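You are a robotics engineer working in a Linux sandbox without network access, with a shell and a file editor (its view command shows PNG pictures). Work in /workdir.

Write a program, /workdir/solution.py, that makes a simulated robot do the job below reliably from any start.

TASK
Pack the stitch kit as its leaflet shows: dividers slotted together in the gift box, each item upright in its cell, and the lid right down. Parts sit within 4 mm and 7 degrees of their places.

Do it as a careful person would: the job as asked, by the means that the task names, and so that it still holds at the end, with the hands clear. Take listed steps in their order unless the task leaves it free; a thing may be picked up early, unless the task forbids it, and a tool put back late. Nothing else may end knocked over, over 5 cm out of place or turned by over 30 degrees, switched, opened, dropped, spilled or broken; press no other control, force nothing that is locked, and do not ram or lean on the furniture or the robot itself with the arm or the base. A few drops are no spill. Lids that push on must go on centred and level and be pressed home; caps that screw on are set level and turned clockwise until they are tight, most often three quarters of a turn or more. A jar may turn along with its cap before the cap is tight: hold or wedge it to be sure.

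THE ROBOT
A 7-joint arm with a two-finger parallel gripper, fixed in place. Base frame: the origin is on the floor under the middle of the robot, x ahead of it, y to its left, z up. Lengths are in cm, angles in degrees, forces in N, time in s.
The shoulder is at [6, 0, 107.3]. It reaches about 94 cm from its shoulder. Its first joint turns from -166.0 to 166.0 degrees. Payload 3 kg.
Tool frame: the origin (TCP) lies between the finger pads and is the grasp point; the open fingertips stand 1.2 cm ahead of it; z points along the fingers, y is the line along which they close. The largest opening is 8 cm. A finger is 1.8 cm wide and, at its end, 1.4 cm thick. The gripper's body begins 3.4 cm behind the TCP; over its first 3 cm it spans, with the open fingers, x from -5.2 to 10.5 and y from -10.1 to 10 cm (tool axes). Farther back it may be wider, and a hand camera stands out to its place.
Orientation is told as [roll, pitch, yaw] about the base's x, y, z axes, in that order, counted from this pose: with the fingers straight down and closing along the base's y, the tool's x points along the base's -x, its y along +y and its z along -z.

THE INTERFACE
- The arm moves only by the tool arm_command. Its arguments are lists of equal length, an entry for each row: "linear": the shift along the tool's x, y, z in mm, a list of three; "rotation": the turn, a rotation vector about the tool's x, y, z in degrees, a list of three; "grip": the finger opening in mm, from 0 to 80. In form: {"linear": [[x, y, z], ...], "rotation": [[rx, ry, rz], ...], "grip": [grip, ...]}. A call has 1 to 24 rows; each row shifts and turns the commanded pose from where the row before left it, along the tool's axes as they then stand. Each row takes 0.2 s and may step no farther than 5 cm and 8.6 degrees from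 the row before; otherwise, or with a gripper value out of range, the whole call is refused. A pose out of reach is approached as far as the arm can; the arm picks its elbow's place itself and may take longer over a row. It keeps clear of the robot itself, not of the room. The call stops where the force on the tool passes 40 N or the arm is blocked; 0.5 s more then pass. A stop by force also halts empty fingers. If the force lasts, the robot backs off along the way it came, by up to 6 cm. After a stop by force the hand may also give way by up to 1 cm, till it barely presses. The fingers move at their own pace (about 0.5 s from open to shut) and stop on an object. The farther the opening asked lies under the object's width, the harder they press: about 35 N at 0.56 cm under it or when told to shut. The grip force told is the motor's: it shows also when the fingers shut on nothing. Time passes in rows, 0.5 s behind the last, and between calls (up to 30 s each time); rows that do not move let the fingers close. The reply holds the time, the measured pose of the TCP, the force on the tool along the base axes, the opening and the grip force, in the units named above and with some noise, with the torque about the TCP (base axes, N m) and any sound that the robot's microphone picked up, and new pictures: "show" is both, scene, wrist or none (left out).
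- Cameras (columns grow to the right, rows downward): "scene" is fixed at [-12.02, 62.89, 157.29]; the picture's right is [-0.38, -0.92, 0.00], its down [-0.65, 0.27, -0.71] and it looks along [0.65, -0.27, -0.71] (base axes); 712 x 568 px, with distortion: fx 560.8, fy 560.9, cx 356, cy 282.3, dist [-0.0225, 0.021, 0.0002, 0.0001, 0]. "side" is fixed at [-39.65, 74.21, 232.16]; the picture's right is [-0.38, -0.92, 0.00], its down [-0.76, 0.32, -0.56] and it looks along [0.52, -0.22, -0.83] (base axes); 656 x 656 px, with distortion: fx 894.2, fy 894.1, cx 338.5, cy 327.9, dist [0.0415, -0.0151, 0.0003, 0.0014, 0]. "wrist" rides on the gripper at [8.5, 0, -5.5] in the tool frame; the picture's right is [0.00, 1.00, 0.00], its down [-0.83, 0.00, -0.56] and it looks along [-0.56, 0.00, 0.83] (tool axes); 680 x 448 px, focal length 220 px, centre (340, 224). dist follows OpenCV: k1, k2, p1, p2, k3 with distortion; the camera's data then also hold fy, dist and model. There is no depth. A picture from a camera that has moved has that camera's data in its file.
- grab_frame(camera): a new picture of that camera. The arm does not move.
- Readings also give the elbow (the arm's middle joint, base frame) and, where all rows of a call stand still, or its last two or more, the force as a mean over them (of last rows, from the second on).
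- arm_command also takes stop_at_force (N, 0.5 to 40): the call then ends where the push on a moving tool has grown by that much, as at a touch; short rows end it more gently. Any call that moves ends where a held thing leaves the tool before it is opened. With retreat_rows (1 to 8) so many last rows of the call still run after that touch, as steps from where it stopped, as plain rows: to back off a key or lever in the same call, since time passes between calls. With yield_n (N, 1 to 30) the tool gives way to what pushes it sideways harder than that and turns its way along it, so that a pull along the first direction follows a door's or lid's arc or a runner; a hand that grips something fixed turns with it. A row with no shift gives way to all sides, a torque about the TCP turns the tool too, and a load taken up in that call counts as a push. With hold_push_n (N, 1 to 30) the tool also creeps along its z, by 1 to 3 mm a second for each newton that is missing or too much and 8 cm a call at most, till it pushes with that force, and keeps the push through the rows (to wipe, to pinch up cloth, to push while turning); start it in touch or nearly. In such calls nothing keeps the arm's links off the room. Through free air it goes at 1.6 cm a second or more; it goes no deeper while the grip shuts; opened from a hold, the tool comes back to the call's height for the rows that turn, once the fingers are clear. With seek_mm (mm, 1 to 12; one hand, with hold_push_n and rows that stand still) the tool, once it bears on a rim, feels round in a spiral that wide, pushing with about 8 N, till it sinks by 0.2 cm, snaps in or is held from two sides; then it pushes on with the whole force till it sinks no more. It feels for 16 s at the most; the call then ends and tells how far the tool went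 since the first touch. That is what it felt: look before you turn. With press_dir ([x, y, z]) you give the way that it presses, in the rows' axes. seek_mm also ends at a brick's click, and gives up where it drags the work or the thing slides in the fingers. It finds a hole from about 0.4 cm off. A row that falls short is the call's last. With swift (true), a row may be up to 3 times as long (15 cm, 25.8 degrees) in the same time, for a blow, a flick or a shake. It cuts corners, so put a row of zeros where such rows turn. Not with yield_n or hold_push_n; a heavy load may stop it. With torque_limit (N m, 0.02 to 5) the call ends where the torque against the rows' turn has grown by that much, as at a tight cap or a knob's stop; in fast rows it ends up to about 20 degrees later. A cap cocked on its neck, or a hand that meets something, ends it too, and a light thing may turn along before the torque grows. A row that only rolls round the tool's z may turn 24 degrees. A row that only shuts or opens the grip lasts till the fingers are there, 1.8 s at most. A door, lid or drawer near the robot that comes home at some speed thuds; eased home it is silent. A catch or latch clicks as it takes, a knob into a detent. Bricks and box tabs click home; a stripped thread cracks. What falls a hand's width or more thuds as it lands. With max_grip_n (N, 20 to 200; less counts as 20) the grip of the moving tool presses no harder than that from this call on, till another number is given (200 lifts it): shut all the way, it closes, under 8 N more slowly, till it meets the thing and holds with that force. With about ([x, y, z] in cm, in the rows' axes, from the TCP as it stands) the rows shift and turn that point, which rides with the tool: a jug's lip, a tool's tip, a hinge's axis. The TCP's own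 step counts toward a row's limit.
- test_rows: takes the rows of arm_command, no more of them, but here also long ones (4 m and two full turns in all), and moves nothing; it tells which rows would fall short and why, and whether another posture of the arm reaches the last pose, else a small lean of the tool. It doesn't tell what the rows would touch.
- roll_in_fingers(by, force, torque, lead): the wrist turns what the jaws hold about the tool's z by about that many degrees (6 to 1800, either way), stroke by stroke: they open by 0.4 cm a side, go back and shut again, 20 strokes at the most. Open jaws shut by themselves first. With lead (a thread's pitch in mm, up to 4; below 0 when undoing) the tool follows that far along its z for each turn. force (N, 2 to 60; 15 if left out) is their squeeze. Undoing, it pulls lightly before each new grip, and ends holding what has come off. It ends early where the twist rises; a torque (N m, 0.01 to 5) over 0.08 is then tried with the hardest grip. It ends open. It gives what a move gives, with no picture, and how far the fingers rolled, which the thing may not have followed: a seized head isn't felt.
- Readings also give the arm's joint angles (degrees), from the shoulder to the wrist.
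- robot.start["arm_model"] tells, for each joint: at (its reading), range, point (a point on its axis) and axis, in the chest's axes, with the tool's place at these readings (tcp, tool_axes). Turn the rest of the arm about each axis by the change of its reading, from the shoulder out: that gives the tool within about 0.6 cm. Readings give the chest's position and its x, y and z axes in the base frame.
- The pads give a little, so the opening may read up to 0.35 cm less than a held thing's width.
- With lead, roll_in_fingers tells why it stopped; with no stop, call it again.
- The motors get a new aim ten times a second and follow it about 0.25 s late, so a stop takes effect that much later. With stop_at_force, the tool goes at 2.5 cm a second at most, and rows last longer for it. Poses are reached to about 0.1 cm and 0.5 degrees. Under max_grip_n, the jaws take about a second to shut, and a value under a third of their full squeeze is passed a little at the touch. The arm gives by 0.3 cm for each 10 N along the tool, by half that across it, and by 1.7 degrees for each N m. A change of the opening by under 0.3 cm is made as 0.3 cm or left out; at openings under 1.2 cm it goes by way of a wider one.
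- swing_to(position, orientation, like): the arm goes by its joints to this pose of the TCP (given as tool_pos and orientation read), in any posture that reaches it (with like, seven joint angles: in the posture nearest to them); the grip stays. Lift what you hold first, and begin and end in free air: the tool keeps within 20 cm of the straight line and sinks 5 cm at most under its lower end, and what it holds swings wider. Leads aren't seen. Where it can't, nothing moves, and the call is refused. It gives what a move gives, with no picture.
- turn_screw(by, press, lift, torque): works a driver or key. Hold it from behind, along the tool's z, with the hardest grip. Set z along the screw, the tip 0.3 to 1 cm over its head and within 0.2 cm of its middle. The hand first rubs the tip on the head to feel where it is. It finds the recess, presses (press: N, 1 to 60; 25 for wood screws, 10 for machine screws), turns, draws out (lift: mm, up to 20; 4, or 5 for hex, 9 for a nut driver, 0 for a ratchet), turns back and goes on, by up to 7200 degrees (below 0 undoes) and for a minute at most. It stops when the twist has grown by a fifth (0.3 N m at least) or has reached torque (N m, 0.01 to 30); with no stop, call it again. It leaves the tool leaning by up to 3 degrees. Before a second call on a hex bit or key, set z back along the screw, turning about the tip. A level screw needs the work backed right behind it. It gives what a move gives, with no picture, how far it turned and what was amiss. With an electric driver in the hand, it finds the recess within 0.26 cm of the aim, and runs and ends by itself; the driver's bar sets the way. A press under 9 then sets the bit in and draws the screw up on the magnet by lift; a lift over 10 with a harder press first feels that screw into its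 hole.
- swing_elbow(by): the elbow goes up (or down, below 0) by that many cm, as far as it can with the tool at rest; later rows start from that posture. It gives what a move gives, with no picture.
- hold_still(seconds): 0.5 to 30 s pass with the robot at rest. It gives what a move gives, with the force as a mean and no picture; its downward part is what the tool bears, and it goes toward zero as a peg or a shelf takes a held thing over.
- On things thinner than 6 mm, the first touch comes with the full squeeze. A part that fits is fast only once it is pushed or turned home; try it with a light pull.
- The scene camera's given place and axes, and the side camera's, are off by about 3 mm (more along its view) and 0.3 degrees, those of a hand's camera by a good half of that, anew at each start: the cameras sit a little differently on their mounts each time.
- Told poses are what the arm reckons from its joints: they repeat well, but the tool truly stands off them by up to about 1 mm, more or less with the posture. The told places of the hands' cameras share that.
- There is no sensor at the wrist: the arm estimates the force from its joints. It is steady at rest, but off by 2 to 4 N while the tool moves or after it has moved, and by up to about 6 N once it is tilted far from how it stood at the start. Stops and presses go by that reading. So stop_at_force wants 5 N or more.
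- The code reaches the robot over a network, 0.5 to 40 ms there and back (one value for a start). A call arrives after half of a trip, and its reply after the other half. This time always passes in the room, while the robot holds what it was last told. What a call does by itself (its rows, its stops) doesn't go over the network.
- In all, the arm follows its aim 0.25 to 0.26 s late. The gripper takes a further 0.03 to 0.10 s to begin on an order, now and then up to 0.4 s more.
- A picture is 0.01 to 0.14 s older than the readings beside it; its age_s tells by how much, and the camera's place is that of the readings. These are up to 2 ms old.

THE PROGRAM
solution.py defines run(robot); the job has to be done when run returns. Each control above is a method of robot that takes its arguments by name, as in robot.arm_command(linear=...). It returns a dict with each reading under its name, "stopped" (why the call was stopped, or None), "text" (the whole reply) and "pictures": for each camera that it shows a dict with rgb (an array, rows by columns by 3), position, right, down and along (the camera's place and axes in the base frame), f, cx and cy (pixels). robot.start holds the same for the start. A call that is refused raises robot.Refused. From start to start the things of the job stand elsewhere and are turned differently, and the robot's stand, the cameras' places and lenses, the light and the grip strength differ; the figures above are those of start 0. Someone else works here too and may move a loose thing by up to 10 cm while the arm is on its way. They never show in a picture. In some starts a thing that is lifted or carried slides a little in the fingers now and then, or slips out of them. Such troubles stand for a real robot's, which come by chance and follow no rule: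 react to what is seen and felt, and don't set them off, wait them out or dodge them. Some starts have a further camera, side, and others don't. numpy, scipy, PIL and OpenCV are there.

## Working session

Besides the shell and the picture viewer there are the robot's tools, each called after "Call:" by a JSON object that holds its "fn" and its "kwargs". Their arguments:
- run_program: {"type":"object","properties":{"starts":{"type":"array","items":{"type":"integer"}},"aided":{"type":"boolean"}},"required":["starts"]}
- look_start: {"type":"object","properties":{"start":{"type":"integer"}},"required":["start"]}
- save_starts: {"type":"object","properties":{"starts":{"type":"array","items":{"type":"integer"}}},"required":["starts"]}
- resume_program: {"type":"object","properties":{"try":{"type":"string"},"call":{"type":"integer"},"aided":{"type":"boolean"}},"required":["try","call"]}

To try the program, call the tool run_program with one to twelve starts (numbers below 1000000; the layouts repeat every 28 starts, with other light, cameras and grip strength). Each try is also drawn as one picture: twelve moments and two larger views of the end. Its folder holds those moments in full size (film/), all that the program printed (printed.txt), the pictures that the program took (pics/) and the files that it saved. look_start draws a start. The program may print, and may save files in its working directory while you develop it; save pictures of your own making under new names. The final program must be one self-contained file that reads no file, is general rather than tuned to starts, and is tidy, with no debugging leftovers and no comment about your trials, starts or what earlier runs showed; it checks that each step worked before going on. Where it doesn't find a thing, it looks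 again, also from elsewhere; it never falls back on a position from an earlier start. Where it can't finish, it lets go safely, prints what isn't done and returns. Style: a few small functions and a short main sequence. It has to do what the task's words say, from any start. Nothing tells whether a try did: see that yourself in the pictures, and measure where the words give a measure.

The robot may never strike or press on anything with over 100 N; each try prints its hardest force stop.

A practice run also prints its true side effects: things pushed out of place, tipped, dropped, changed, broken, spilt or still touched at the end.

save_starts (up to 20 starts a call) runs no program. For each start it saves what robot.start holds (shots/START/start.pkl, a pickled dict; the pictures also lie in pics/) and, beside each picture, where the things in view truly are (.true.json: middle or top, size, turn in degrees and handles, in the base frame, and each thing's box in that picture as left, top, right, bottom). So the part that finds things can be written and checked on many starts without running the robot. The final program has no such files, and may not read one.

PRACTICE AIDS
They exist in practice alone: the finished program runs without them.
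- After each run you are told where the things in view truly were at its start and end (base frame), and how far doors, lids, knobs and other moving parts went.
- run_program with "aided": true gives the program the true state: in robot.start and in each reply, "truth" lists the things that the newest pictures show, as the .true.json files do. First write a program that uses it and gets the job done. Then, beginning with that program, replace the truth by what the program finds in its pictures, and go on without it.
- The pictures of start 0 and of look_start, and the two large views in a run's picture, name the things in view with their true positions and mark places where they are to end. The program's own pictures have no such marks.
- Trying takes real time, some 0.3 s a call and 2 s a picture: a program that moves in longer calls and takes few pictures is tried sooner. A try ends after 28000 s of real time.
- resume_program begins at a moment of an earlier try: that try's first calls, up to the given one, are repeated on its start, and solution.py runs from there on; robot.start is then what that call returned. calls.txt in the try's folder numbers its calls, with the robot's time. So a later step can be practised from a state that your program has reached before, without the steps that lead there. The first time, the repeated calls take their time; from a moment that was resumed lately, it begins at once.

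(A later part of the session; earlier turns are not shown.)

```bash
cd /workdir && sed -n 1,420p solution.py
```

```text
"""Pack the stitch kit: dividers into the gift box, each item into its cell, then the lid.

Lengths are in cm and angles in degrees. A pose is a 4 x 4 matrix in the base frame.
Things are found by their colours and measured by fitting their edges in the wrist camera.
"""
import copy
import itertools
from typing import NamedTuple

import cv2
import numpy as np
from numpy.linalg import inv, norm
from scipy.spatial.transform import Rotation

X, Y, Z = np.eye(3)
SHOULDER = np.array([6.0, 0.0, 107.3])


# ---------------------------------------------------------------- geometry

def shift(x=0.0, y=0.0, z=0.0):
    pose = np.eye(4)
    pose[:3, 3] = x, y, z
    return pose


def turn(axis, angle=1.0):
    """A turn about the origin by the rotation vector axis * angle."""
    pose = np.eye(4)
    pose[:3, :3] = Rotation.from_rotvec(np.multiply(axis, angle), degrees=True).as_matrix()
    return pose


def spot(pose):
    return pose[..., :3, 3]


def apply(pose, points):
    return points @ np.swapaxes(pose[..., :3, :3], -1, -2) + pose[..., None, :3, 3]


def local(pose, point):
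    """A point of the base frame in the frame of the pose."""
    return (point - spot(pose)) @ pose[:3, :3]


def unit(vector):
    return vector / (norm(vector, axis=-1, keepdims=True) + 1e-12)


def heading(vector):
    return np.degrees(np.arctan2(vector[1], vector[0]))


def angle_between(a, b):
    return np.degrees(np.arccos(np.clip(unit(a) @ unit(b), -1, 1)))


def swing(a, b):
    """The shortest turn that takes direction a to direction b."""
    axis = np.cross(a, b)
    return turn(unit(axis) if norm(axis) > 1e-9 else X, angle_between(a, b))


def rotation_vector(pose):
    return Rotation.from_matrix(pose[:3, :3]).as_rotvec(degrees=True)


def corners(x, y, z):
    return np.array(list(itertools.product(x, y, z)), float)


def span(low, high, spacing):
    return np.linspace(low, high, int(np.ceil((high - low) / spacing)) + 1)


def tilt_of(pose):
    return angle_between(pose[:3, 2], Z)


def levelling(pose):
    """The roll about its own x axis that brings a pose's y axis level and its z axis up."""
    return turn(X, heading((pose[2, 2], -pose[2, 1])))


def placed(points, turns):
    """Each of the turns at each of the points."""
    poses = np.tile(turns, (len(points), 1, 1, 1))
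    poses[..., :3, 3] += points[:, None]
    return poses.reshape(-1, 4, 4)


def solid_distance(points, half):
    """Signed distance to a block with three half sizes, or to a cylinder with radius and half height."""
    if len(half) == 2:
        points = np.stack([norm(points[..., :2], axis=-1), points[..., 2]], axis=-1)
    beyond = np.abs(points) - half
    return norm(np.maximum(beyond, 0), axis=-1) + np.minimum(beyond.max(-1), 0)


def yaws(step, stop=180):
    return np.array([turn(Z, yaw) for yaw in range(0, stop, step)])


# ---------------------------------------------------------------- the parts and their shapes

GREENER, REDDER, BRIGHTER, ANY = np.array([(-1, 1, 0), (1, 0, -1), (0.25, 0.25, 0.25), (0, 0, 0)])
SIDES = [(k, side * (X, Y)[k], (Y, X)[k]) for k in (0, 1) for side in (-1, 1)]


def line(start, end, tint=ANY, outward=Z, spacing=0.4):
    """Samples of an edge: rows of point, direction, the tint that ends there, and the side towards which it ends."""
    start, end = np.array(start, float), np.array(end, float)
    count = max(3, int(norm(end - start) / spacing))
    points = start + np.outer((np.arange(count) + 0.5) / count, end - start)
    return np.stack(np.broadcast_arrays(points, unit(end - start), tint, outward), axis=1)


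def side_of(half, k, out, along, height=0):
    """The ends of one of the SIDES of a rectangle."""
    middle, run = half[k] * out + height * Z, half[1 - k] * along
    return middle - run, middle + run


def patch(points, normal=Z):
    """Samples of a surface: rows of point and normal. One without a normal shows from all sides."""
    return np.stack(np.broadcast_arrays(points, normal), axis=1)


def border(half, height, spacing, facing=0):
    """Surface samples round a rectangle that face up (0), outward (1) or inward (-1)."""
    return np.concatenate([patch(line(*side_of(half, k, out, along, height), spacing=spacing)[:, 0],
                                 facing * out if facing else Z) for k, out, along in SIDES])


class Part:
    """A thing at a pose.

    skin: pairs of colour and surface samples; solids: pairs of offset and half sizes;
    alike and similar: the turns that leave it looking the same, and almost so; lying: its tilt when it has fallen over.
    """
    name, pose, colour, skin, solids, alike, similar, lying = "", None, "", [], [], yaws(180, 360), [], 90

    def distance(self, points):
        return np.min([solid_distance(local(self.pose @ offset, points), half) for offset, half in self.solids], axis=0)

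    def overlaps(self, poses, other):
        """For each of some poses, whether the part would be where another of its kind is."""
        return norm(spot(poses - other.pose), axis=-1) < 1.2

    def crest(self, _way):
        """The point at which the fingertips press on the part to draw it along."""
        return np.array([*spot(self.pose)[:2], apply(self.pose, self.hulls()[0])[:, 2].max()])

    def body(self):
        """Points all through the part."""
        hull = self.hulls()[0]
        points = apply(self.pose, corners(*(span(low, high, 0.5) for low, high in zip(hull.min(0), hull.max(0)))))
        return points[self.distance(points) < 0.1]

    def hulls(self):
        """Points round each of the solids, in the part's own frame."""
        return [apply(offset, corners(*np.outer(half, (-1, 1)))) for offset, half in self.solids]


class Pads(Part):
    """The black finger pads in the tool frame; the wrist camera is calibrated on them."""

    def __init__(self, opening):
        self.half = opening / 2

    def edges(self, _eye):
        back, front, top, tip = -0.82, 0.89, -0.65, 0.83
        runs = [((back, 0.25, top), (back, 0.8, top)), ((front, 0.3, tip), (front, 0.75, tip)),
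                ((-0.65, 0.79, top), (0.65, 0.79, top)), ((front, 0.915, -0.5), (front, 0.905, 0.7))]
        return np.concatenate([line(*((np.array(run) + self.half * Y) * (1, s, 1)), spacing=0.1)
                               for run in runs for s in (-1, 1)])


class Mat(Part):
    """The work mat, with the origin in the middle of its top, and the table under it."""
    name, half, thickness = "mat", np.array([40.0, 17.0]), 0.9
    skin = [("not wood", np.vstack([border(half - 0.3, 0, 3), border(half - 1.2, 0, 3)])),
            ("wood", np.vstack([border(half + 1, -thickness, 3), border(half + 1.6, -thickness, 3)]))]
    solids = [(shift(z=-5), (*half, 5)), (shift(z=-5 - thickness), (200, 200, 5))]

    def edges(self, eye):
        return np.concatenate([line(*side_of(self.half, k, out, along, -self.thickness * (eye @ out > self.half[k])),
                                    GREENER, out, 0.7) for k, out, along in SIDES])

    def inset(self, points):
        """How far inside its edge the points lie."""
        return (self.half - np.abs(local(self.pose, points)[..., :2])).min(-1)

    def sides(self):
        """Left, right, front and back: a frame in the middle of the edge, with y inward, and half its length."""
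        return [(self.pose @ shift(*self.half[k] * out) @ turn(Z, heading(out) + 90), self.half[1 - k])
                for k, out, _ in SIDES]


class Leaflet(Part):
    """Origin in the middle of its foot; it leans back towards y."""
    name, lean = "leaflet", turn(X, -29)
    pictures = corners((-16, -14, -11, -4, -2, 2, 4, 8.5, 11, 16, 19), [0], (3.3, 6.6))
    margins = np.vstack([corners(span(-20, 20, 4), [0], [0.5]), corners((-20.5, -19, -7.5, 20.7), [0], (2, 5, 8))])
    skin = [("teal", patch(apply(lean, pictures), -lean[:3, 1])), ("white", patch(apply(lean, margins), -lean[:3, 1])),
            ("wood", patch(corners(span(-20, 20, 4), [-0.8], [0])))]
    solids = [(lean @ shift(0, 4, 12), (22, 4.7, 19.5))]


class Box(Part):
    """Origin in the middle of the rim; x runs along it and y away from the wall with the sticker."""
    name, outer, inner, height, depth = "gift box", (10.9, 5.65), (10.6, 5.35), 4.6, 4.2
    skin = [("teal", np.vstack([border(outer, -0.7, 2, 1), border(outer, -3.5, 2, 1), border(inner, -0.7, 2, -1)])),
            ("not teal", np.vstack([patch(corners(span(-7, 7, 2), (-2, 0, 2), [-3])), border((12, 6.8), -0.5, 3)]))]
    solids = [(shift(-10.75, 0, -2.3), (0.15, 5.65, 2.3)), (shift(10.75, 0, -2.3), (0.15, 5.65, 2.3)),
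              (shift(0, -5.5, -2.3), (10.9, 0.15, 2.3)), (shift(0, 5.5, -2.3), (10.9, 0.15, 2.3))]

    def edges(self, eye):
        edges = []
        for k, out, along in SIDES:
            inner, outer = (side_of(half, k, out, along) for half in (self.inner, self.outer))
            if eye @ out > self.outer[k] + 1:
                edges += [line(*inner, spacing=0.6), line(*outer, BRIGHTER, out - Z, 0.6)]
            elif eye @ out > self.inner[k] + 0.15:
                edges.append(line(*inner, GREENER, Z - out))
            else:
                edges += [line(*outer, GREENER + 0.3 * BRIGHTER, Z + out, 0.6), line(*inner, BRIGHTER, -out - Z, 0.6)]
        return np.concatenate(edges)


class Lid(Part):
    """Origin in the middle of its top, under the knot of the bow."""
    name, outer, height, thickness, seat = "lid", (11.3, 6.05), 1.9, 2.16, shift(z=0.28)
    skin = [("teal", patch(corners((-10.5, -7, -2.5, 2.5, 7, 10.5), (-5.3, -2.8, 2.8, 5.3), [0]))),
            ("ribbon", patch(corners((-10.5, -9, -7.5, 7.5, 9, 10.5), [0], [0]))),
            ("ribbon", patch(corners([0], (-5.3, -4.5, -3.7, 3.7, 4.5, 5.3), [0])))]
    solids = [(shift(z=-0.95), (*outer, 0.95)), (shift(z=0.85), (4.5, 1.1, 0.85))]

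    def crest(self, _way):
        return min(apply(self.pose, corners((-8.5, 8.5), (-3.7, 3.7), [0])), key=lambda point: norm(point - SHOULDER))

    def edges(self, eye):
        edges = []
        for k, out, along in SIDES:
            if eye @ out < self.outer[k]:
                edges.append(line(*side_of(self.outer, k, out, along), GREENER, out + Z))
            end = self.outer[k] * out
            edges += [line(0.5 * end + 0.8 * side, end + 0.8 * side, GREENER, -side, 0.25) for side in (-along, along)]
        return np.concatenate(edges)


class Divider(Part):
    """Origin in its middle, x along it; slots are open at the top (mouth 1) or the bottom (-1)."""
    thickness, similar = 0.3, [turn(X, 180)]

    def __init__(self, name, half_length, slots, mouth, seat):
        self.name, self.half_length, self.seat = name, half_length, shift(z=1.5 - Box.depth) @ seat
        notch = [(-0.35, 1.5), (-0.19, 1.2), (-0.19, 0), (0.19, 0), (0.19, 1.2), (0.35, 1.5)]
        slotted = [(-half_length, 1.3), (0.15 - half_length, 1.5), *((s + x, z) for s in slots for x, z in notch),
                   (half_length - 0.15, 1.5), (half_length, 1.3)]
        self.outline = np.insert(mouth * np.array([*slotted, (half_length, -1.5), (-half_length, -1.5)]), 1, 0, axis=1)
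        self.solids = [(np.eye(4), (half_length, 0.15, 1.5))]
        self.skin = []
        for end in (-1, 1):
            along, beyond = end * span(0.5, half_length - 0.3, 0.8), end * (half_length + np.array([0.5, 0.8, 1.1]))
            faces = [patch(corners(along, [0.15 * side], (-0.5, 0.8)), side * Y) for side in (-1, 1)]
            self.skin += [("brown", np.vstack(faces)), ("not brown", patch(corners(beyond, [0], (0.5, 1.4)), 0 * Z))]

    def crest(self, way):
        return spot(self.pose @ shift(z=1.5 * np.round(1.5 * self.pose[2, 2]).clip(-1, 1))) + 0.15 * Z + unit(way)

    def edges(self, eye):
        starts, ends = self.outline, np.roll(self.outline, -1, 0)
        normals = unit(np.cross(ends - starts, Y))
        facing = ((eye - starts) * normals).sum(1) > 0
        edges = []
        for i, (start, end) in enumerate(zip(starts, ends)):
            tint = REDDER + min(normals[i, 2], 0) * BRIGHTER
            edges += [line(start + s * 0.15 * Y, end + s * 0.15 * Y, tint, normals[i] + s * Y)
                      for s in (-1, 1) if (s * eye[1] > 0.15) != facing[i]]
            if facing[i] != facing[i - 1]:
                edges.append(line(start - 0.1 * Y, start + 0.1 * Y, REDDER, normals[i] + normals[i - 1]))
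        return np.concatenate(edges)


class Ridge(Part):
    """The top edge and the corners of a divider, which show how one in the fingers is pitched."""

    def __init__(self, divider):
        self.half = divider.half_length

    def edges(self, eye):
        edges = [line((-self.half, y, 1.5), (self.half, y, 1.5), REDDER, Z + np.sign(y) * Y, 0.2)
                 for y in (-0.15, 0.15)]
        for end in (-1, 1):
            for z, tint in ((1.5, ANY), (-1.5, REDDER)) if end * eye[0] > self.half else [(1.5, REDDER)]:
                edges.append(line((end * self.half, -0.1, z), (end * self.half, 0.1, z), tint, end * X + z * Z, 0.025))
        return np.concatenate(edges)


class Stand(Part):
    """The blocks between which a divider stands at first; it has the pose of that divider."""
    name = "stand"

    def __init__(self, divider):
        self.pose = divider.pose
        self.solids = [(shift(side * (divider.half_length - 1.65), 0, -1), (0.95, 1.15, 0.5)) for side in (-1, 1)]


class Item(Part):
    """A round item about its z axis: a profile of (radius, height) from top to bottom, and its bands' colours."""

    def __init__(self, name, profile, colours, cell, raised=0.0):
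        self.name, self.profile, self.colours = name, np.array(profile, float), colours
        self.radius, self.half_height = self.profile.max(0)
        self.thickness, self.solids = 2 * self.radius, [(np.eye(4), (self.radius, self.half_height))]
        self.seat = shift(4.3 * cell[0], 2.75 * cell[1], self.half_height + raised - Box.depth)
        self.normals = unit(np.diff(self.profile, axis=0)[:, ::-1] * (-1, 1))
        self.lying = 90 + np.degrees(np.arcsin(self.normals[-2, 1])).clip(0)
        self.alike = np.array([turn(X, flip) for flip in ((0, 180) if colours[0] == colours[-1] == "black" else [0])])
        bands = {}
        for upper, lower, normal, colour in zip(self.profile, self.profile[1:], self.normals, colours):
            count = int(norm(lower - upper) / 0.9 + 0.6)
            for share in (np.arange(count) + 0.5) / max(count, 1):
                radius, height = upper + share * (lower - upper)
                points, radial = self.ring(radius, height, int(4 + 6 * radius))
                bands.setdefault(colour, []).append(patch(points, normal[0] * radial + normal[1] * Z))
        self.skin = [(colour, np.concatenate(rings)) for colour, rings in bands.items()]
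        self.colour = next(colour for colour in bands if colour != "pale")
        if self.colour == "steel":    # it mirrors its surroundings, so it shows by its rim alone
            rim, middle = (patch(self.ring(radius, self.half_height, 16)[0]) for radius in (self.radius, 0.8))
            self.skin += [("edge", rim), ("not edge", middle), ("not yellow", middle)]

    @staticmethod
    def ring(radius, height, count):
        angles = np.arange(count) * 2 * np.pi / count
        radial = np.transpose([np.cos(angles), np.sin(angles), 0 * angles])
        return radius * radial + height * Z, radial

    def overlaps(self, poses, other):
        return other.distance(spot(poses)) < min(self.radius, self.half_height) - 0.45

    def hulls(self):
        return [np.concatenate([self.ring(radius, height, 12)[0] for radius, height in self.profile[1:-1]])]

    def resting(self, tilt):
        """The pose in which it touches the ground at the origin's height when tilted about y."""
        lean = turn(Y, tilt)
        return shift(z=-apply(lean, self.hulls()[0])[:, 2].min()) @ lean

    def edges(self, eye):
        edges = []
        for i in range(1, len(self.colours)):
            points, radial = self.ring(*self.profile[i], int(8 + 20 * self.profile[i, 0]))
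            above, below = (((eye - points) * (r * radial + z * Z)).sum(1) > 0 for r, z in self.normals[i - 1:i + 1])
            shown = above | below if self.colours[i - 1] != self.colours[i] else above != below
            edges.append(np.stack([points, np.cross(Z, radial), 0 * points, radial], axis=1)[shown])
        for upper, lower, (r, z) in zip(self.profile, self.profile[1:], self.normals):
            cosine = (r * upper[0] + z * (upper[1] - eye[2])) / (r * norm(eye[:2]) + 1e-9)
            if abs(cosine) < 1 and upper[1] - lower[1] > 0.4:
                for side in (-1, 1):
                    angle = np.arctan2(eye[1], eye[0]) + side * np.arccos(cosine)
                    radial = np.array([np.cos(angle), np.sin(angle), 0])
                    edges.append(line(*(r * radial + z * Z for r, z in (upper, lower)), spacing=0.25))
        return np.concatenate(edges)


def spool(colour, cell):
    top = [(0, 1.9), (0.28, 1.9), (0.95, 1.9), (1.39, 1.9), (1.39, 1.62)]
    end = ["black", colour, "not " + colour, "not " + colour]
    return Item(colour + " spool", top + [(r, -z) for r, z in top[::-1]], end + [colour] + end[::-1], cell)


def kit_dividers():
    return [Divider("long divider", 10.5, (-6.45, -2.15, 2.15, 6.45), 1, np.eye(4)),
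            *(Divider("short divider", 5.25, [0], -1, shift(x) @ turn(Z, 90)) for x in (-2.15, 2.15, -6.45, 6.45))]


def kit_items():
    """The items in the leaflet's order. A cell is (column, row): the row by the sticker is -1, the other 1."""
    tin = [(1.65, 0.83), (1.65, -0.85), (0, -0.85)]
    return [*(spool(colour, (2 - i, 1)) for i, colour in enumerate(("purple", "blue", "green", "yellow", "red"))),
            Item("pin tin", [(0, 0.85), *tin], ["steel"] * 3, (-1, -1)),
            Item("tape measure", [(0, 0.85), (0.71, 0.85), (1.72, 0.82), (1.72, -0.82), (0, -0.85)],
                 ["pale", "orange", "orange", "orange"], (1, -1)),
            Item("thimble", [(0, 1.1), (0.5, 1.1), (0.78, 0.6), (0.92, -1.1), (0, -1.1)], ["brass"] * 4, (0, -1)),
            Item("bead pot", [(0, 1.85), (1.5, 1.85), (1.5, 1.0), (1.45, -1.85), (0, -1.85)],
                 ["pale", "pale", "pink", "pink"], (-2, -1)),
            spool("black", (2, -1)),
            Item("white tin", [(0, 0.85), (1.17, 0.85), *tin], ["yellow", "pale", "pale", "pale"], (-1, -1), 1.7)]


# ---------------------------------------------------------------- pictures: colours and edges

# hue, its tolerance, least and most saturation, least and most brightness
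COLOURS = {"red": (0, 5, 0.65, 1, 0.15, 1), "orange": (26, 12, 0.48, 1, 0.35, 1), "brown": (33, 9, 0.5, 1, 0.15, 1),
           "wood": (26, 12, 0.16, 0.45, 0.4, 1), "brass": (44, 14, 0.4, 1, 0.12, 1),
           "yellow": (50, 12, 0.45, 1, 0.3, 1), "green": (116, 16, 0.27, 1, 0.12, 1),
           "teal": (168, 32, 0.14, 0.55, 0.12, 1), "blue": (223, 10, 0.45, 1, 0.12, 1),
           "purple": (278, 20, 0.33, 1, 0.12, 1), "pink": (330, 21, 0.3, 0.72, 0.25, 1),
           "black": (0, 180, 0, 1, 0, 0.25), "white": (0, 180, 0, 0.15, 0.75, 1),
           "pale": (0, 180, 0, 0.2, 0.35, 1), "steel": (0, 180, 0, 0.35, 0, 1), "ribbon": (324, 30, 0.2, 0.8, 0.25, 1),
           "lit brown": (51, 14, 0.29, 1, 0.75, 1)}


class View:
    """One picture with the place of its camera. free tells for each pixel how far the sight is unobstructed."""

    def __init__(self, picture, camera=None, gains=None):
        self.rgb = np.asarray(picture["rgb"], np.float32)
        self.camera = told_camera(picture) if camera is None else camera
        self.eye = spot(self.camera)
        self.focal = np.array([picture["f"], picture.get("fy", picture["f"])])
        self.centre = np.array([picture["cx"], picture["cy"]]) - 0.5
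        self.radial = picture.get("dist", (0, 0))[:2]
        self.free = np.zeros(self.rgb.shape[:2], np.float32)
        self.free[2:-2, 2:-2] = 300
        self.balance(grey_gains(self.palest()) if gains is None else gains)
```

```bash
cd /workdir && sed -n 420,900p solution.py
```

```text
    def project(self, points):
        ahead = local(self.camera, points)
        flat = ahead[..., :2] / np.maximum(ahead[..., 2:], 0.01)
        if any(self.radial):
            square = np.minimum((flat ** 2).sum(-1, keepdims=True), 1)
            flat = flat * (1 + square * (self.radial[0] + square * self.radial[1]))
        return flat * self.focal + self.centre

    def shows(self, points):
        """The pixels of some points, and whether the points are in plain sight."""
        pixels = self.project(points)
        return pixels, sample(self.free, pixels) > norm(points - self.eye, axis=-1) + 0.1

    def covered(self, points, margin):
        """The rows and columns of the pixels that a convex thing covers."""
        mask, points = np.zeros(self.free.shape, np.uint8), points[local(self.camera, points)[:, 2] > 0.1]
        if len(points):
            hull = cv2.convexHull(np.clip(self.project(points), -5000, 5000).round().astype(np.int32))
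            cv2.polylines(cv2.fillConvexPoly(mask, hull, 1), [hull], True, 1, 2 * margin)
        return np.nonzero(mask)

    def without(self, parts, wholly=False):
        """The same picture, with what lies on or behind some parts left out; wholly, also what lies before them."""
        view = copy.copy(self)
        view.free = self.free.copy()
        for part in parts:
            for (offset, half), hull in zip(part.solids, part.hulls()):
                rows, columns = self.covered(apply(part.pose, hull), 1)
                camera, half = inv(part.pose @ offset) @ self.camera, np.array([half[0], *half][-3:])
                rays = np.insert((np.column_stack([columns, rows]) - self.centre) / self.focal, 2, 1, axis=1)
                rays = unit(rays @ camera[:3, :3].T) + 1e-9
                entry = ((-half * np.sign(rays) - spot(camera)) / rays).max(1)
                farthest = norm(apply(part.pose, hull) - self.eye, axis=1).max()
                free = 0 if wholly else np.minimum(entry, farthest)
                view.free[rows, columns] = np.minimum(view.free[rows, columns], free)
        return view

    def balance(self, gains):
        balanced = np.minimum(cv2.GaussianBlur(self.rgb, (3, 3), 0.6) * np.float32(gains) / 255, 1)
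        self.hsv, self.maps = cv2.split(cv2.cvtColor(balanced, cv2.COLOR_RGB2HSV)), {}
        self.glare = np.clip(10 * np.sort(balanced)[..., 1] - 9, 0, 1)

    def palest(self):
        """The colours of the palest pixels that are not overexposed."""
        colours = self.rgb[self.rgb.max(2) < 250]
        return colours[colours.min(1) >= np.percentile(colours.min(1), 90)]

    def colours_at(self, points):
        pixels, seen = self.shows(points)
        return sample(self.rgb, pixels)[seen]

    def colour(self, name):
        """For each pixel, how well it has a colour, from 0 to 1; allows for colours paling in full light."""
        if name.startswith("not "):
            return 1 - self.colour(name[4:])
        if name == "edge" and name not in self.maps:
            slopes = [cv2.Sobel(self.hsv[2] ** 0.5, -1, *order) for order in ((1, 0), (0, 1))]
            self.maps[name] = cv2.GaussianBlur(np.clip(6 * np.hypot(*slopes) - 0.4, 0, 1), (3, 3), 0)
        if name not in self.maps:
            (hue, saturation, value), (middle, tolerance, *limits) = self.hsv, COLOURS[name]
            unpaled = saturation * (1 + 1.5 * self.glare) + (name == "brown") * 0.5 * np.maximum(value - 0.7, 0)
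            misses = [(np.abs((hue - middle + 180) % 360 - 180) - tolerance) / 80,
                      limits[0] - unpaled, saturation - limits[1], limits[2] - value, value - limits[3]]
            least = self.colour("lit brown") if name == "brown" else 0
            self.maps[name] = np.clip(1 - 10 * np.max(misses, axis=0), least, 1)
        return self.maps[name]


def grey_gains(colours):
    """The gains for red, green and blue that make most of these colours grey."""
    typical = np.median(colours, axis=0)
    return np.clip(typical.max() / typical, 1, 1.5)


def told_camera(picture):
    camera = shift(*picture["position"])
    axes = np.transpose([picture["right"], picture["down"], picture["along"]])
    camera[:3, :3] = Rotation.from_matrix(axes).as_matrix()
    return camera


def sample(image, pixels):
    """Bilinear values of an image at pixel places; zero outside it."""
    flat = np.clip(pixels, -9, 9999).reshape(-1, 1, 2).astype(np.float32)
    parts = [cv2.remap(image, flat[i:i + 30000], None, cv2.INTER_LINEAR) for i in range(0, len(flat), 30000)]
    return np.concatenate(parts or [[]]).reshape(pixels.shape[:-1] + image.shape[2:])


def coloured(views, colour, points):
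    """Those of the points at or beside which a colour shows in most of the pictures that see them, the surest first."""
    votes = 0
    for view in views:
        pixels, seen = view.shows(points)
        votes = votes + seen * (sample(cv2.dilate(view.colour(colour), np.ones((7, 7))), pixels) - 0.45)
    return points[np.argsort(-votes)[:(votes > 0).sum()]]


def likeness(views, part, poses):
    """How well the pictures' colours bear out each of the poses, from 0 to 1."""
    if len(poses) > 2000:
        return np.concatenate([likeness(views, part, some) for some in np.array_split(poses, 2)])
    shares = []
    for colour, skin in part.skin:
        points, normals = apply(poses, skin[:, 0]), skin[:, 1] @ np.swapaxes(poses[:, :3, :3], 1, 2)
        weight, match = 0.2, 0.14
        for view in views:
            pixels, seen = view.shows(points)
            facing = np.maximum((unit(view.eye - points) * normals).sum(-1) - 0.1, 0) + (norm(skin[:, 1], axis=1) == 0)
            doubt = 0.15 * facing.sum(1) / len(views)
            weight = weight + (facing * seen).sum(1) + doubt
            match = match + (facing * seen * sample(view.colour(colour), pixels)).sum(1) + 0.25 * doubt
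        shares.append(match / weight)
    return np.prod([np.ones(len(poses)), *shares], axis=0) ** (1 / max(len(shares), 1))


def climb(views, part, poses, slack):
    """For each of the poses, that of the best likeness nearby; slack is as for fit."""
    random = np.random.default_rng(0)
    for scale in (1, 0.7, 0.5, 0.3, 0.2):
        steps = np.vstack([np.zeros(6), random.normal(size=(40, 6)) * slack * scale])
        moves = np.tile(np.eye(4), (len(steps), 1, 1))
        moves[:, :3, 3], moves[:, :3, :3] = steps[:, :3], Rotation.from_rotvec(steps[:, 3:], degrees=True).as_matrix()
        scores = likeness(views, part, (poses[:, None] @ moves).reshape(-1, 4, 4)).reshape(len(poses), len(moves))
        poses = poses @ moves[scores.argmax(1)]
    return poses


def likeliest(views, part, poses, count):
    """The few poses that have the best likeness and are not all alike."""
    scores, chosen = likeness(views, part, poses), []
    while len(chosen) < count and scores.max(initial=0) > 0.3:
        chosen.append(scores.argmax())
        difference = np.abs(poses - poses[chosen[-1]])
        scores[(spot(difference).max(1) < 1) & (difference[:, :3, 2].max(1) < 0.6)] = 0
    return poses[chosen]


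def match_edges(view, pose, edges, radius):
    """For each edge sample: the offset to the picture's edge, its weight, and whether it is in view.

    The last result holds the offset's derivatives by a shift and a turn in the part's own axes.
    """
    def at(points):
        return view.project(apply(pose, points))

    points, directions, tints, outward = edges.swapaxes(0, 1)
    pixels, seen = view.shows(apply(pose, points))
    along = unit(at(points + 0.01 * directions) - pixels)
    across = along[:, ::-1] * [-1, 1]
    steps = np.arange(-radius - 1, radius + 1.01, 0.25)
    ray = pixels[:, None] + steps[:, None] * across[:, None]
    profile = sum(sample(view.rgb, ray + k * along[:, None]) for k in (-1, 0, 1)) / 3
    rise, steps = profile[:, 8:] - profile[:, :-8], steps[4:-4]
    side, tinted = np.sign(((at(points + 0.01 * outward) - pixels) * across).sum(1))[:, None], tints.any(1)
    strength = np.where(tinted[:, None], np.maximum(-side * (rise * tints[:, None]).sum(2), 0), norm(rise, axis=2))
    inner = strength[:, 1:-1]
    peaks = np.where((inner >= strength[:, :-2]) & (inner >= strength[:, 2:]), inner, 0)
    best = np.argmax(np.sqrt(peaks) * np.exp(-0.5 * (steps[1:-1] / radius) ** 2), axis=1)
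    peak = peaks[np.arange(len(best)), best]
    crest = np.maximum(strength - 0.7 * peak[:, None], 0) * (np.abs(steps - steps[best + 1, None]) < 1.6)
    offset = crest @ steps / (crest.sum(1) + 1e-9)
    slope = np.transpose([((at(points + 0.001 * axis) - pixels) * across).sum(1) / 0.001 for axis in np.eye(3)])
    weight = np.minimum(peak / np.where(tinted, 16, 28), 1) ** 2 * seen
    return offset, weight, seen, np.hstack([slope, np.radians(np.cross(points, slope))])


def fit(views, part, pose, slack, wide=()):
    """Refine a pose till the part's edges lie on the pictures'.

    slack tells how far it may plausibly shift and turn along its own axes; wide adds first rounds in which
    the edges are sought so many pixels off.
    Returns a score, which is the share of the edges that were found times the likeness, and the pose.
    """
    stiffness, moved = 1 / (np.square(slack) + 1e-6), np.zeros(6)
    edges = [part.edges(local(pose, view.eye)) for view in views]
    for radius in (*wide, 6, 4, 3, 2, 2):
        found = [match_edges(view, pose, some, radius) for view, some in zip(views, edges)]
        offset, weight, seen, slope = (np.concatenate(column) for column in zip(*found))
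        step = np.zeros(6)
        for scale in (1.0, 0.5, 0.3, 0.3):
            trust = slope.T * weight / (1 + ((offset - slope @ step) / (scale * radius)) ** 2)
            step = np.linalg.solve(trust @ slope + np.diag(stiffness), trust @ offset - stiffness * moved)
        moved += step
        pose = pose @ shift(*step[:3]) @ turn(step[3:])
    agreement = weight * np.exp(-0.5 * (offset - slope @ step) ** 2)
    share = agreement.sum() / max(seen.sum(), 0.5 * len(seen) / len(views))
    return share * likeness(views, part, pose[None])[0], pose


def best(results, edge=1.0):
    """The best of some pairs of score and pose; the others must beat the first by a factor."""
    first, *others = results
    other = max(others, key=lambda result: result[0], default=first)
    return other if other[0] > edge * first[0] else first


def refit(views, part, pose, slack):
    """The fit from the pose, or a clearly better one from beside it."""
    nudges = [shift(*way * axis) for axis, free in zip(np.eye(3), slack) if free > 0.3
              for way in (-0.8, -0.3, 0.3, 0.8)]
    nudges += [turn(Z, yaw) for yaw in (-5, 5) if slack[5] > 2]
    score, pose = best((fit(views, part, pose @ nudge, slack) for nudge in [np.eye(4), *nudges]), 1.06)
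    return best([(score, pose), *(fit(views, part, pose @ flip, slack) for flip in part.similar if slack[4] > 2)])


def search(views, part, poses, slack, others=(), tries=4):
    """The best score and pose that can be reached from some rough poses, without taking the place of some others."""
    def vacant(poses):
        return ~np.any([np.zeros(poses.shape[:-2]), *(part.overlaps(poses, other) for other in others)], axis=0)

    poses = climb(views, part, likeliest(views, part, poses[vacant(poses)], 3 * tries), slack)
    fits = [fit(views, part, pose, slack) for pose in likeliest(views, part, poses[vacant(poses)], tries)]
    score, pose = best([(0.0, None), *(result for result in fits if vacant(result[1]))])
    return refit(views, part, pose, slack) if score > 0.15 else (score, pose)


# ---------------------------------------------------------------- where the things are

FOUND, SURE = 0.27, 0.5    # the scores from which a thing counts as seen, and as surely seen
# how far a pose may be off, along and about a part's own axes
ON_GROUND = np.array([0.5, 0.5, 0.02, 0, 0, 2.5])
UPRIGHT = np.array([0.4, 0.4, 0.02, 0, 0, 0])
LYING = np.array([0.05, 0.4, 0.4, 12, 0, 0])
FLAT = np.array([0.4, 0.03, 0.4, 0, 4, 0])
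ASKEW = np.array([0.4, 0.4, 0.4, 8, 8, 4])


class Unfinished(Exception):
    """A step of the job cannot be done."""


class Bench:
    """The things on the table, as last seen."""

    def __init__(self):
        self.box, self.lid, self.mat, self.leaflet = Box(), Lid(), Mat(), Leaflet()
        self.dividers, self.items = kit_dividers(), kit_items()
        self.parts = [self.lid, *self.dividers, *self.items]
        self.stands, self.packed = [], []

    def things(self, *but):
        things = [self.mat, self.leaflet, self.box, *self.stands, *self.parts]
        return [thing for thing in things if thing.pose is not None and thing not in but]

    def clearance(self, points, *but):
        """The distance of each point from the nearest thing."""
        return np.min([thing.distance(points) for thing in self.things(*but)], axis=0)

    def seat(self, part):
        return self.box.pose @ part.seat

    def update(self, part, pose):
        """Take a part to be at a pose, or at one that is alike and nearer to how it was.

        A spool first seen lying has toppled off the mat, top first. What is packed goes along with the box.
        """
        before = part.pose
        if before is None:
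            nearest_side = min((side for side, _ in self.mat.sides()), key=lambda side: local(side, spot(pose))[1])
            before = nearest_side @ turn(X, 90)
        poses, axis = pose @ part.alike, 2 if isinstance(part, Item) else 0
        part.pose = poses[np.argmax(poses[:, :3, axis] @ before[:3, axis] + 2 * poses[:, 2, 2])]
        if isinstance(part, Item):
            yaw = heading(part.pose[:3, 2] + 1e-4 * self.box.pose[:3, 1])
            part.pose = shift(*spot(pose)) @ turn(Z, yaw) @ turn(Y, tilt_of(part.pose))
        for inside in self.packed if part is self.box else ():
            inside.pose = part.pose @ inv(before) @ inside.pose

    def in_box(self, points, margin=0):
        return (np.abs(local(self.box.pose, points)[..., :2]) - margin < Box.outer).all(-1)

    def ground(self, points):
        """The points, brought down to the table, the mat or the floor of the box."""
        height = self.mat.pose[2, 3] - Mat.thickness * (self.mat.inset(points) < 0)
        return np.column_stack([points[:, :2], np.where(self.in_box(points), self.box.pose[2, 3] - Box.depth, height)])

    def grid(self, spacing, margin=0):
        """Points on the ground over the mat and a margin round it."""
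        along, across = (span(-half, half, spacing) for half in self.mat.half + margin)
        return self.ground(apply(self.mat.pose, corners(along, across, [0])))

    def spot_box(self, views, around, reach, heights):
        """Search round a point for the box, before the height of the table is known."""
        across = span(-reach, reach, 2.5)
        points = around + corners(across, across, heights)
        points = points[(norm(points - SHOULDER, axis=1) < 95) & (points[:, 0] > -20)]
        score, pose = search(views, self.box, placed(points, yaws(15)), (1, 1, 1, 0, 0, 5))
        if score > FOUND:
            self.box.pose = pose if pose[:3, 1] @ (spot(pose) - SHOULDER) > 0 else pose @ turn(Z, 180)
        return score > FOUND

    def spot_furniture(self, views):
        """Find the mat under the box, and the leaflet behind it."""
        slants = np.array([turn(Z, yaw) for yaw in range(-30, 31, 5)])
        poses = self.box.pose @ placed(corners(span(-12, 12, 1.5), span(-12, 12, 1.5), [-Box.height]), slants[2:-2])
        score, self.mat.pose = search(views, self.mat, poses, (0.6, 0.6, 0, 0, 0, 1.2))
        if score < 0.15:
            raise Unfinished("the mat cannot be seen")
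        poses = self.mat.pose @ placed(corners(span(-30, 30, 1.5), span(17, 38, 1), [-Mat.thickness]), slants)
        poses = poses[[likeness(views, self.leaflet, poses).argmax()]]
        self.leaflet.pose = climb(views, self.leaflet, poses, (1, 0.7, 0, 0, 0, 3))[0]

    def rough_poses(self, views, part):
        """The ways in which a part may rest, the commonest first: poses at which its colour shows, and their slack."""
        square, level = turn(Z, heading(self.mat.pose[:3, 0])), self.mat.pose[2, 3]

        def showing(colour, points, height, turns):
            return placed(coloured(views, colour, points + height * Z)[:40000 // len(turns)], square @ turns)

        if part is self.box:
            yield placed(self.grid(1.5, -2) * (1, 1, 0) + (level + Box.height) * Z, square @ yaws(12)), 1.6 * ON_GROUND
        elif part is self.lid:
            for height, tilt in ((0, 0), (-0.1, 0), (4, 0), (2.5, 25), (2, 10)):
                turns = yaws(10, 360 if tilt else 180) @ turn(X, tilt)
                yield (showing("ribbon", self.grid(1, 4) * (1, 1, 0), level + Lid.height + height, turns),
                       ASKEW if height else ON_GROUND)
        elif isinstance(part, Divider):
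            yield showing("brown", self.grid(0.5), 1.5, yaws(15)), ON_GROUND
            yield showing("brown", self.grid(1, 6), 0.15, yaws(15) @ turn(X, 90)), FLAT
            turns = np.vstack([yaws(15) @ turn(Y, pitch) @ turn(X, roll)
                               for pitch in (-22, 0, 22) for roll in (-45, 0, 45, 90)])
            layers = np.vstack([self.grid(1.2, 4) + height * Z for height in range(6)])
            yield showing("brown", layers, 0.5, turns), ASKEW
        else:
            band = dict(part.skin)[part.colour][:, 0, 2].mean()
            yield showing(part.colour, self.grid(0.5, 9), part.half_height + band, shift(z=-band)[None]), UPRIGHT
            lying = turn(Y, part.lying)
            yield showing(part.colour, self.grid(0.7, 9), part.resting(part.lying)[2, 3], yaws(30, 360) @ lying), LYING
            leaning = turn(Z, -90) @ part.resting(28)[None]
            yield np.vstack([side @ placed(corners(span(-half, half, 0.5), (-0.4, -0.9), [-Mat.thickness]), leaning)
                             for side, half in self.mat.sides()]), ASKEW
            in_box = self.grid(0.8)[self.in_box(self.grid(0.8))]
            for height, tilt in ((2.8, 30), (4.4, 10), (4.4, 90)):
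                yield showing(part.colour, in_box, height, yaws(45, 360) @ turn(Y, tilt)), ASKEW

    def find(self, views, part, tries=4):
        """Search for a part in all the ways in which it may rest, round its last place if it has one.

        Returns the score and the pose.
        """
        found, others = (0.0, None), [other for other in self.things(part) if type(other) is type(part)]
        views = self.apart(views, part)
        if isinstance(part, Divider):
            views = [view.without(others, wholly=True) for view in views]
        for poses, slack in self.rough_poses(views, part):
            odds = 0.85 if slack is ASKEW else 1
            if found[0] > 0.7 * odds:
                break
            near = poses if part.pose is None else poses[norm(spot(poses - part.pose), axis=1) < 16]
            score, pose = search(views, part, near, slack, others, tries)
            found = best([found, (odds * score, pose)])
        return found

    def slack(self, part):
        """In which ways a part's pose can be off, as it rests."""
        sunk = apply(part.pose, part.hulls()[0])[:, 2].min() - self.ground(spot(part.pose)[None])[0, 2]
        if part is self.box or abs(sunk) < 0.25 and tilt_of(part.pose) < 0.5:
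            return UPRIGHT if isinstance(part, Item) else ON_GROUND
        if abs(sunk) < 0.25 and abs(tilt_of(part.pose) - part.lying) < 0.5:
            return LYING if isinstance(part, Item) else FLAT
        return ASKEW

    def apart(self, views, part):
        """The pictures without the other things; the walls of the box stay as the background of a divider in it."""
        walled = isinstance(part, Divider) and part.pose is not None and self.in_box(spot(part.pose))
        others = self.things(part, self.mat, self.box if walled else None)
        if part is self.box:
            others = [other for other in others if other is self.lid]
        return [view.without(others) for view in views]

    def confirm(self, views, part):
        """The score and the pose of a part near where it was."""
        return refit(self.apart(views, part), part, part.pose, self.slack(part))

    def follow(self, views, part):
        """Measure a part again, where it was or wherever it has gone; returns whether it was seen."""
        score, pose = self.confirm(views, part)
        if score < SURE or part is self.box or tilt_of(pose) > 0.5:
            score, pose = best([(score, pose), self.find(views, part)], 1.15)
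        seen = score > (FOUND if norm(spot(pose - part.pose)) < 3 else 1.4 * FOUND)
        if seen:
            self.update(part, pose)
        return seen

    def survey(self, views, parts):
        """Search for those of some parts that are not where they were; one that is not seen has no pose."""
        for part in parts:
            if part.pose is not None:
                score, pose = self.confirm(views, part)
                part.pose = pose if score > SURE else None
        for least, tries in ((SURE, 4), (FOUND, 16)):
            for part in sorted(parts, key=lambda part: part.colour == "steel"):
                score, pose = self.find(views, part, tries) if part.pose is None else (0, None)
                if score > least:
                    self.update(part, pose)


# ---------------------------------------------------------------- the arm

DOWN = turn(Y, 180)
CAMERA_MOUNT = shift(8.5, 0, -5.5) @ turn(Y, -34.22) @ turn(Z, 90)
TIP = 1.2    # the fingertips stand this far ahead of the TCP
FINGER_HULLS = [corners((-0.9, 0.9), (0, 1.4), (-0.55, 1.0)),
                np.vstack([corners((-0.9, 0.9), (0.8, 1.4), [-0.55]), corners((-1.05, 1.05), (1.0, 2.65), [-2.3])]),
                corners((-1.05, 1.05), (0, 2.65), (-3.5, -2.3))]
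PALM_HULL = corners((-2, 2), (-10.2, 10.2), (-5, -3.4))
FINGER = np.vstack([corners(span(-0.9, 0.9, 0.3), span(0, 1.4, 0.28), [TIP]),
                    *(corners(span(-x, x, 0.6), (y - 1.4, y), [z]) for x, y, z in (
                        (0.9, 1.4, 0.6), (0.9, 1.4, 0), (0.9, 1.4, -0.55), (0.95, 1.7, -1), (1, 2, -1.4),
                        (1, 2.3, -1.85), (1.05, 2.65, -2.3), (1.05, 2.65, -3)))])
# the rest of the hand as balls: x, y, z and radius
BALLS = np.vstack([np.insert(points, 3, radius, axis=1) for points, radius in (
    (corners((-1.2, 1.2), span(-9.4, 9.4, 1.2), [-4.4]), 1.1), (corners([0], span(-7.5, 7.5, 2.5), [-7.5]), 3.2),
    (corners((-4.6, -3), span(-3, 3, 1.5), [-4.7]), 0.8), (corners((6, 8, 9.8), (-1.6, 0, 1.6), [-4.8]), 0.8),
    (corners([10], (-1, 1), [-6.5]), 1.5), (corners([0], [0], span(-27, -11, 4)), 5.8))])
WRIST_RADIUS = 7
EASY_REACH, FULL_REACH = 70.7, 71.85    # from the shoulder to the wrist


def hand_points(opening):
    """The hand as balls in the tool frame: their middles and radii."""
    finger = FINGER + opening / 2 * Y
    middles = np.vstack([finger, finger * (1, -1, 1), BALLS[:, :3]])
    return middles, np.concatenate([np.zeros(2 * len(finger)), BALLS[:, 3]])


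def hand_pose(point, yaw, lean=(0, 0, 0)):
    """The tool pointing down with the camera looking along yaw, then leant by a rotation vector."""
    return shift(*point) @ turn(lean) @ turn(Z, yaw) @ DOWN


def yaw_and_lean(pose):
    """The inverse of hand_pose, with the yaw in the range over which the wrist turns."""
    lean = swing(-Z, pose[:3, 2])
    middle = heading(spot(pose) - SHOULDER) + 45
    yaw = heading((inv(lean) @ pose @ DOWN)[:3, 0])
    return (yaw - middle + 180) % 360 - 180 + middle, rotation_vector(lean)


def wrist_of(poses):
    """Where the wrist joint is: behind the tool, and beside its axis towards the shoulder."""
    axis = poses[..., :3, 2]
    behind = spot(poses) - 20.7 * axis
    inward = SHOULDER - behind
    return behind + 8.8 * unit(inward - (inward * axis).sum(-1, keepdims=True) * axis)


def in_reach(poses, reach=EASY_REACH):
    """Whether the arm need not stretch too far, nor turn its last joint to the end."""
    axis, across = poses[..., :3, 2], poses[..., :3, 0]
    looking = across[..., 2:] * axis / (axis[..., 2:] - 1.001) - across
    twist = (heading(looking.T) - heading((wrist_of(poses) - SHOULDER).T) - 45 + 180) % 360 - 180
    return (norm(wrist_of(poses) - SHOULDER, axis=-1) < reach) & (np.abs(twist) < 138) & (axis[..., 2] < -0.4)


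def path_between(start, goal, step):
    """Poses from start to goal, near enough to each other for one row each."""
    a, b = (np.hstack([spot(pose), *yaw_and_lean(pose)]) for pose in (start, goal))
    count = int(max(norm((b - a)[:3]) / step, (abs(b[3] - a[3]) + norm((b - a)[4:])) / 8.2)) + 1
    return [hand_pose(p[:3], p[3], p[4:]) for p in np.linspace(a, b, count + 1)[1:]]


def backed(hand, distance):
    """The hand drawn back upward, along its pads."""
    return shift(*distance * unit(Z - hand[2, 1] * hand[:3, 1])) @ hand


class Arm:
    """Moves the tool to poses in the base frame and takes calibrated wrist pictures."""

    def __init__(self, robot):
        self.robot, self.grip, self.mount, self.gains = robot, 8.0, CAMERA_MOUNT, None
        self.read(robot.start)
        self.aim = self.pose
        self.bias = spot(self.pose - told_camera(robot.start["pictures"]["wrist"]) @ inv(CAMERA_MOUNT))

    def read(self, reply):
        self.reply, self.width = reply, reply["gripper_width"]
        self.pose = shift(*reply["tool_pos"])
        self.pose[:3, :3] = Rotation.from_euler("xyz", reply["orientation"], degrees=True).as_matrix() @ DOWN[:3, :3]
```

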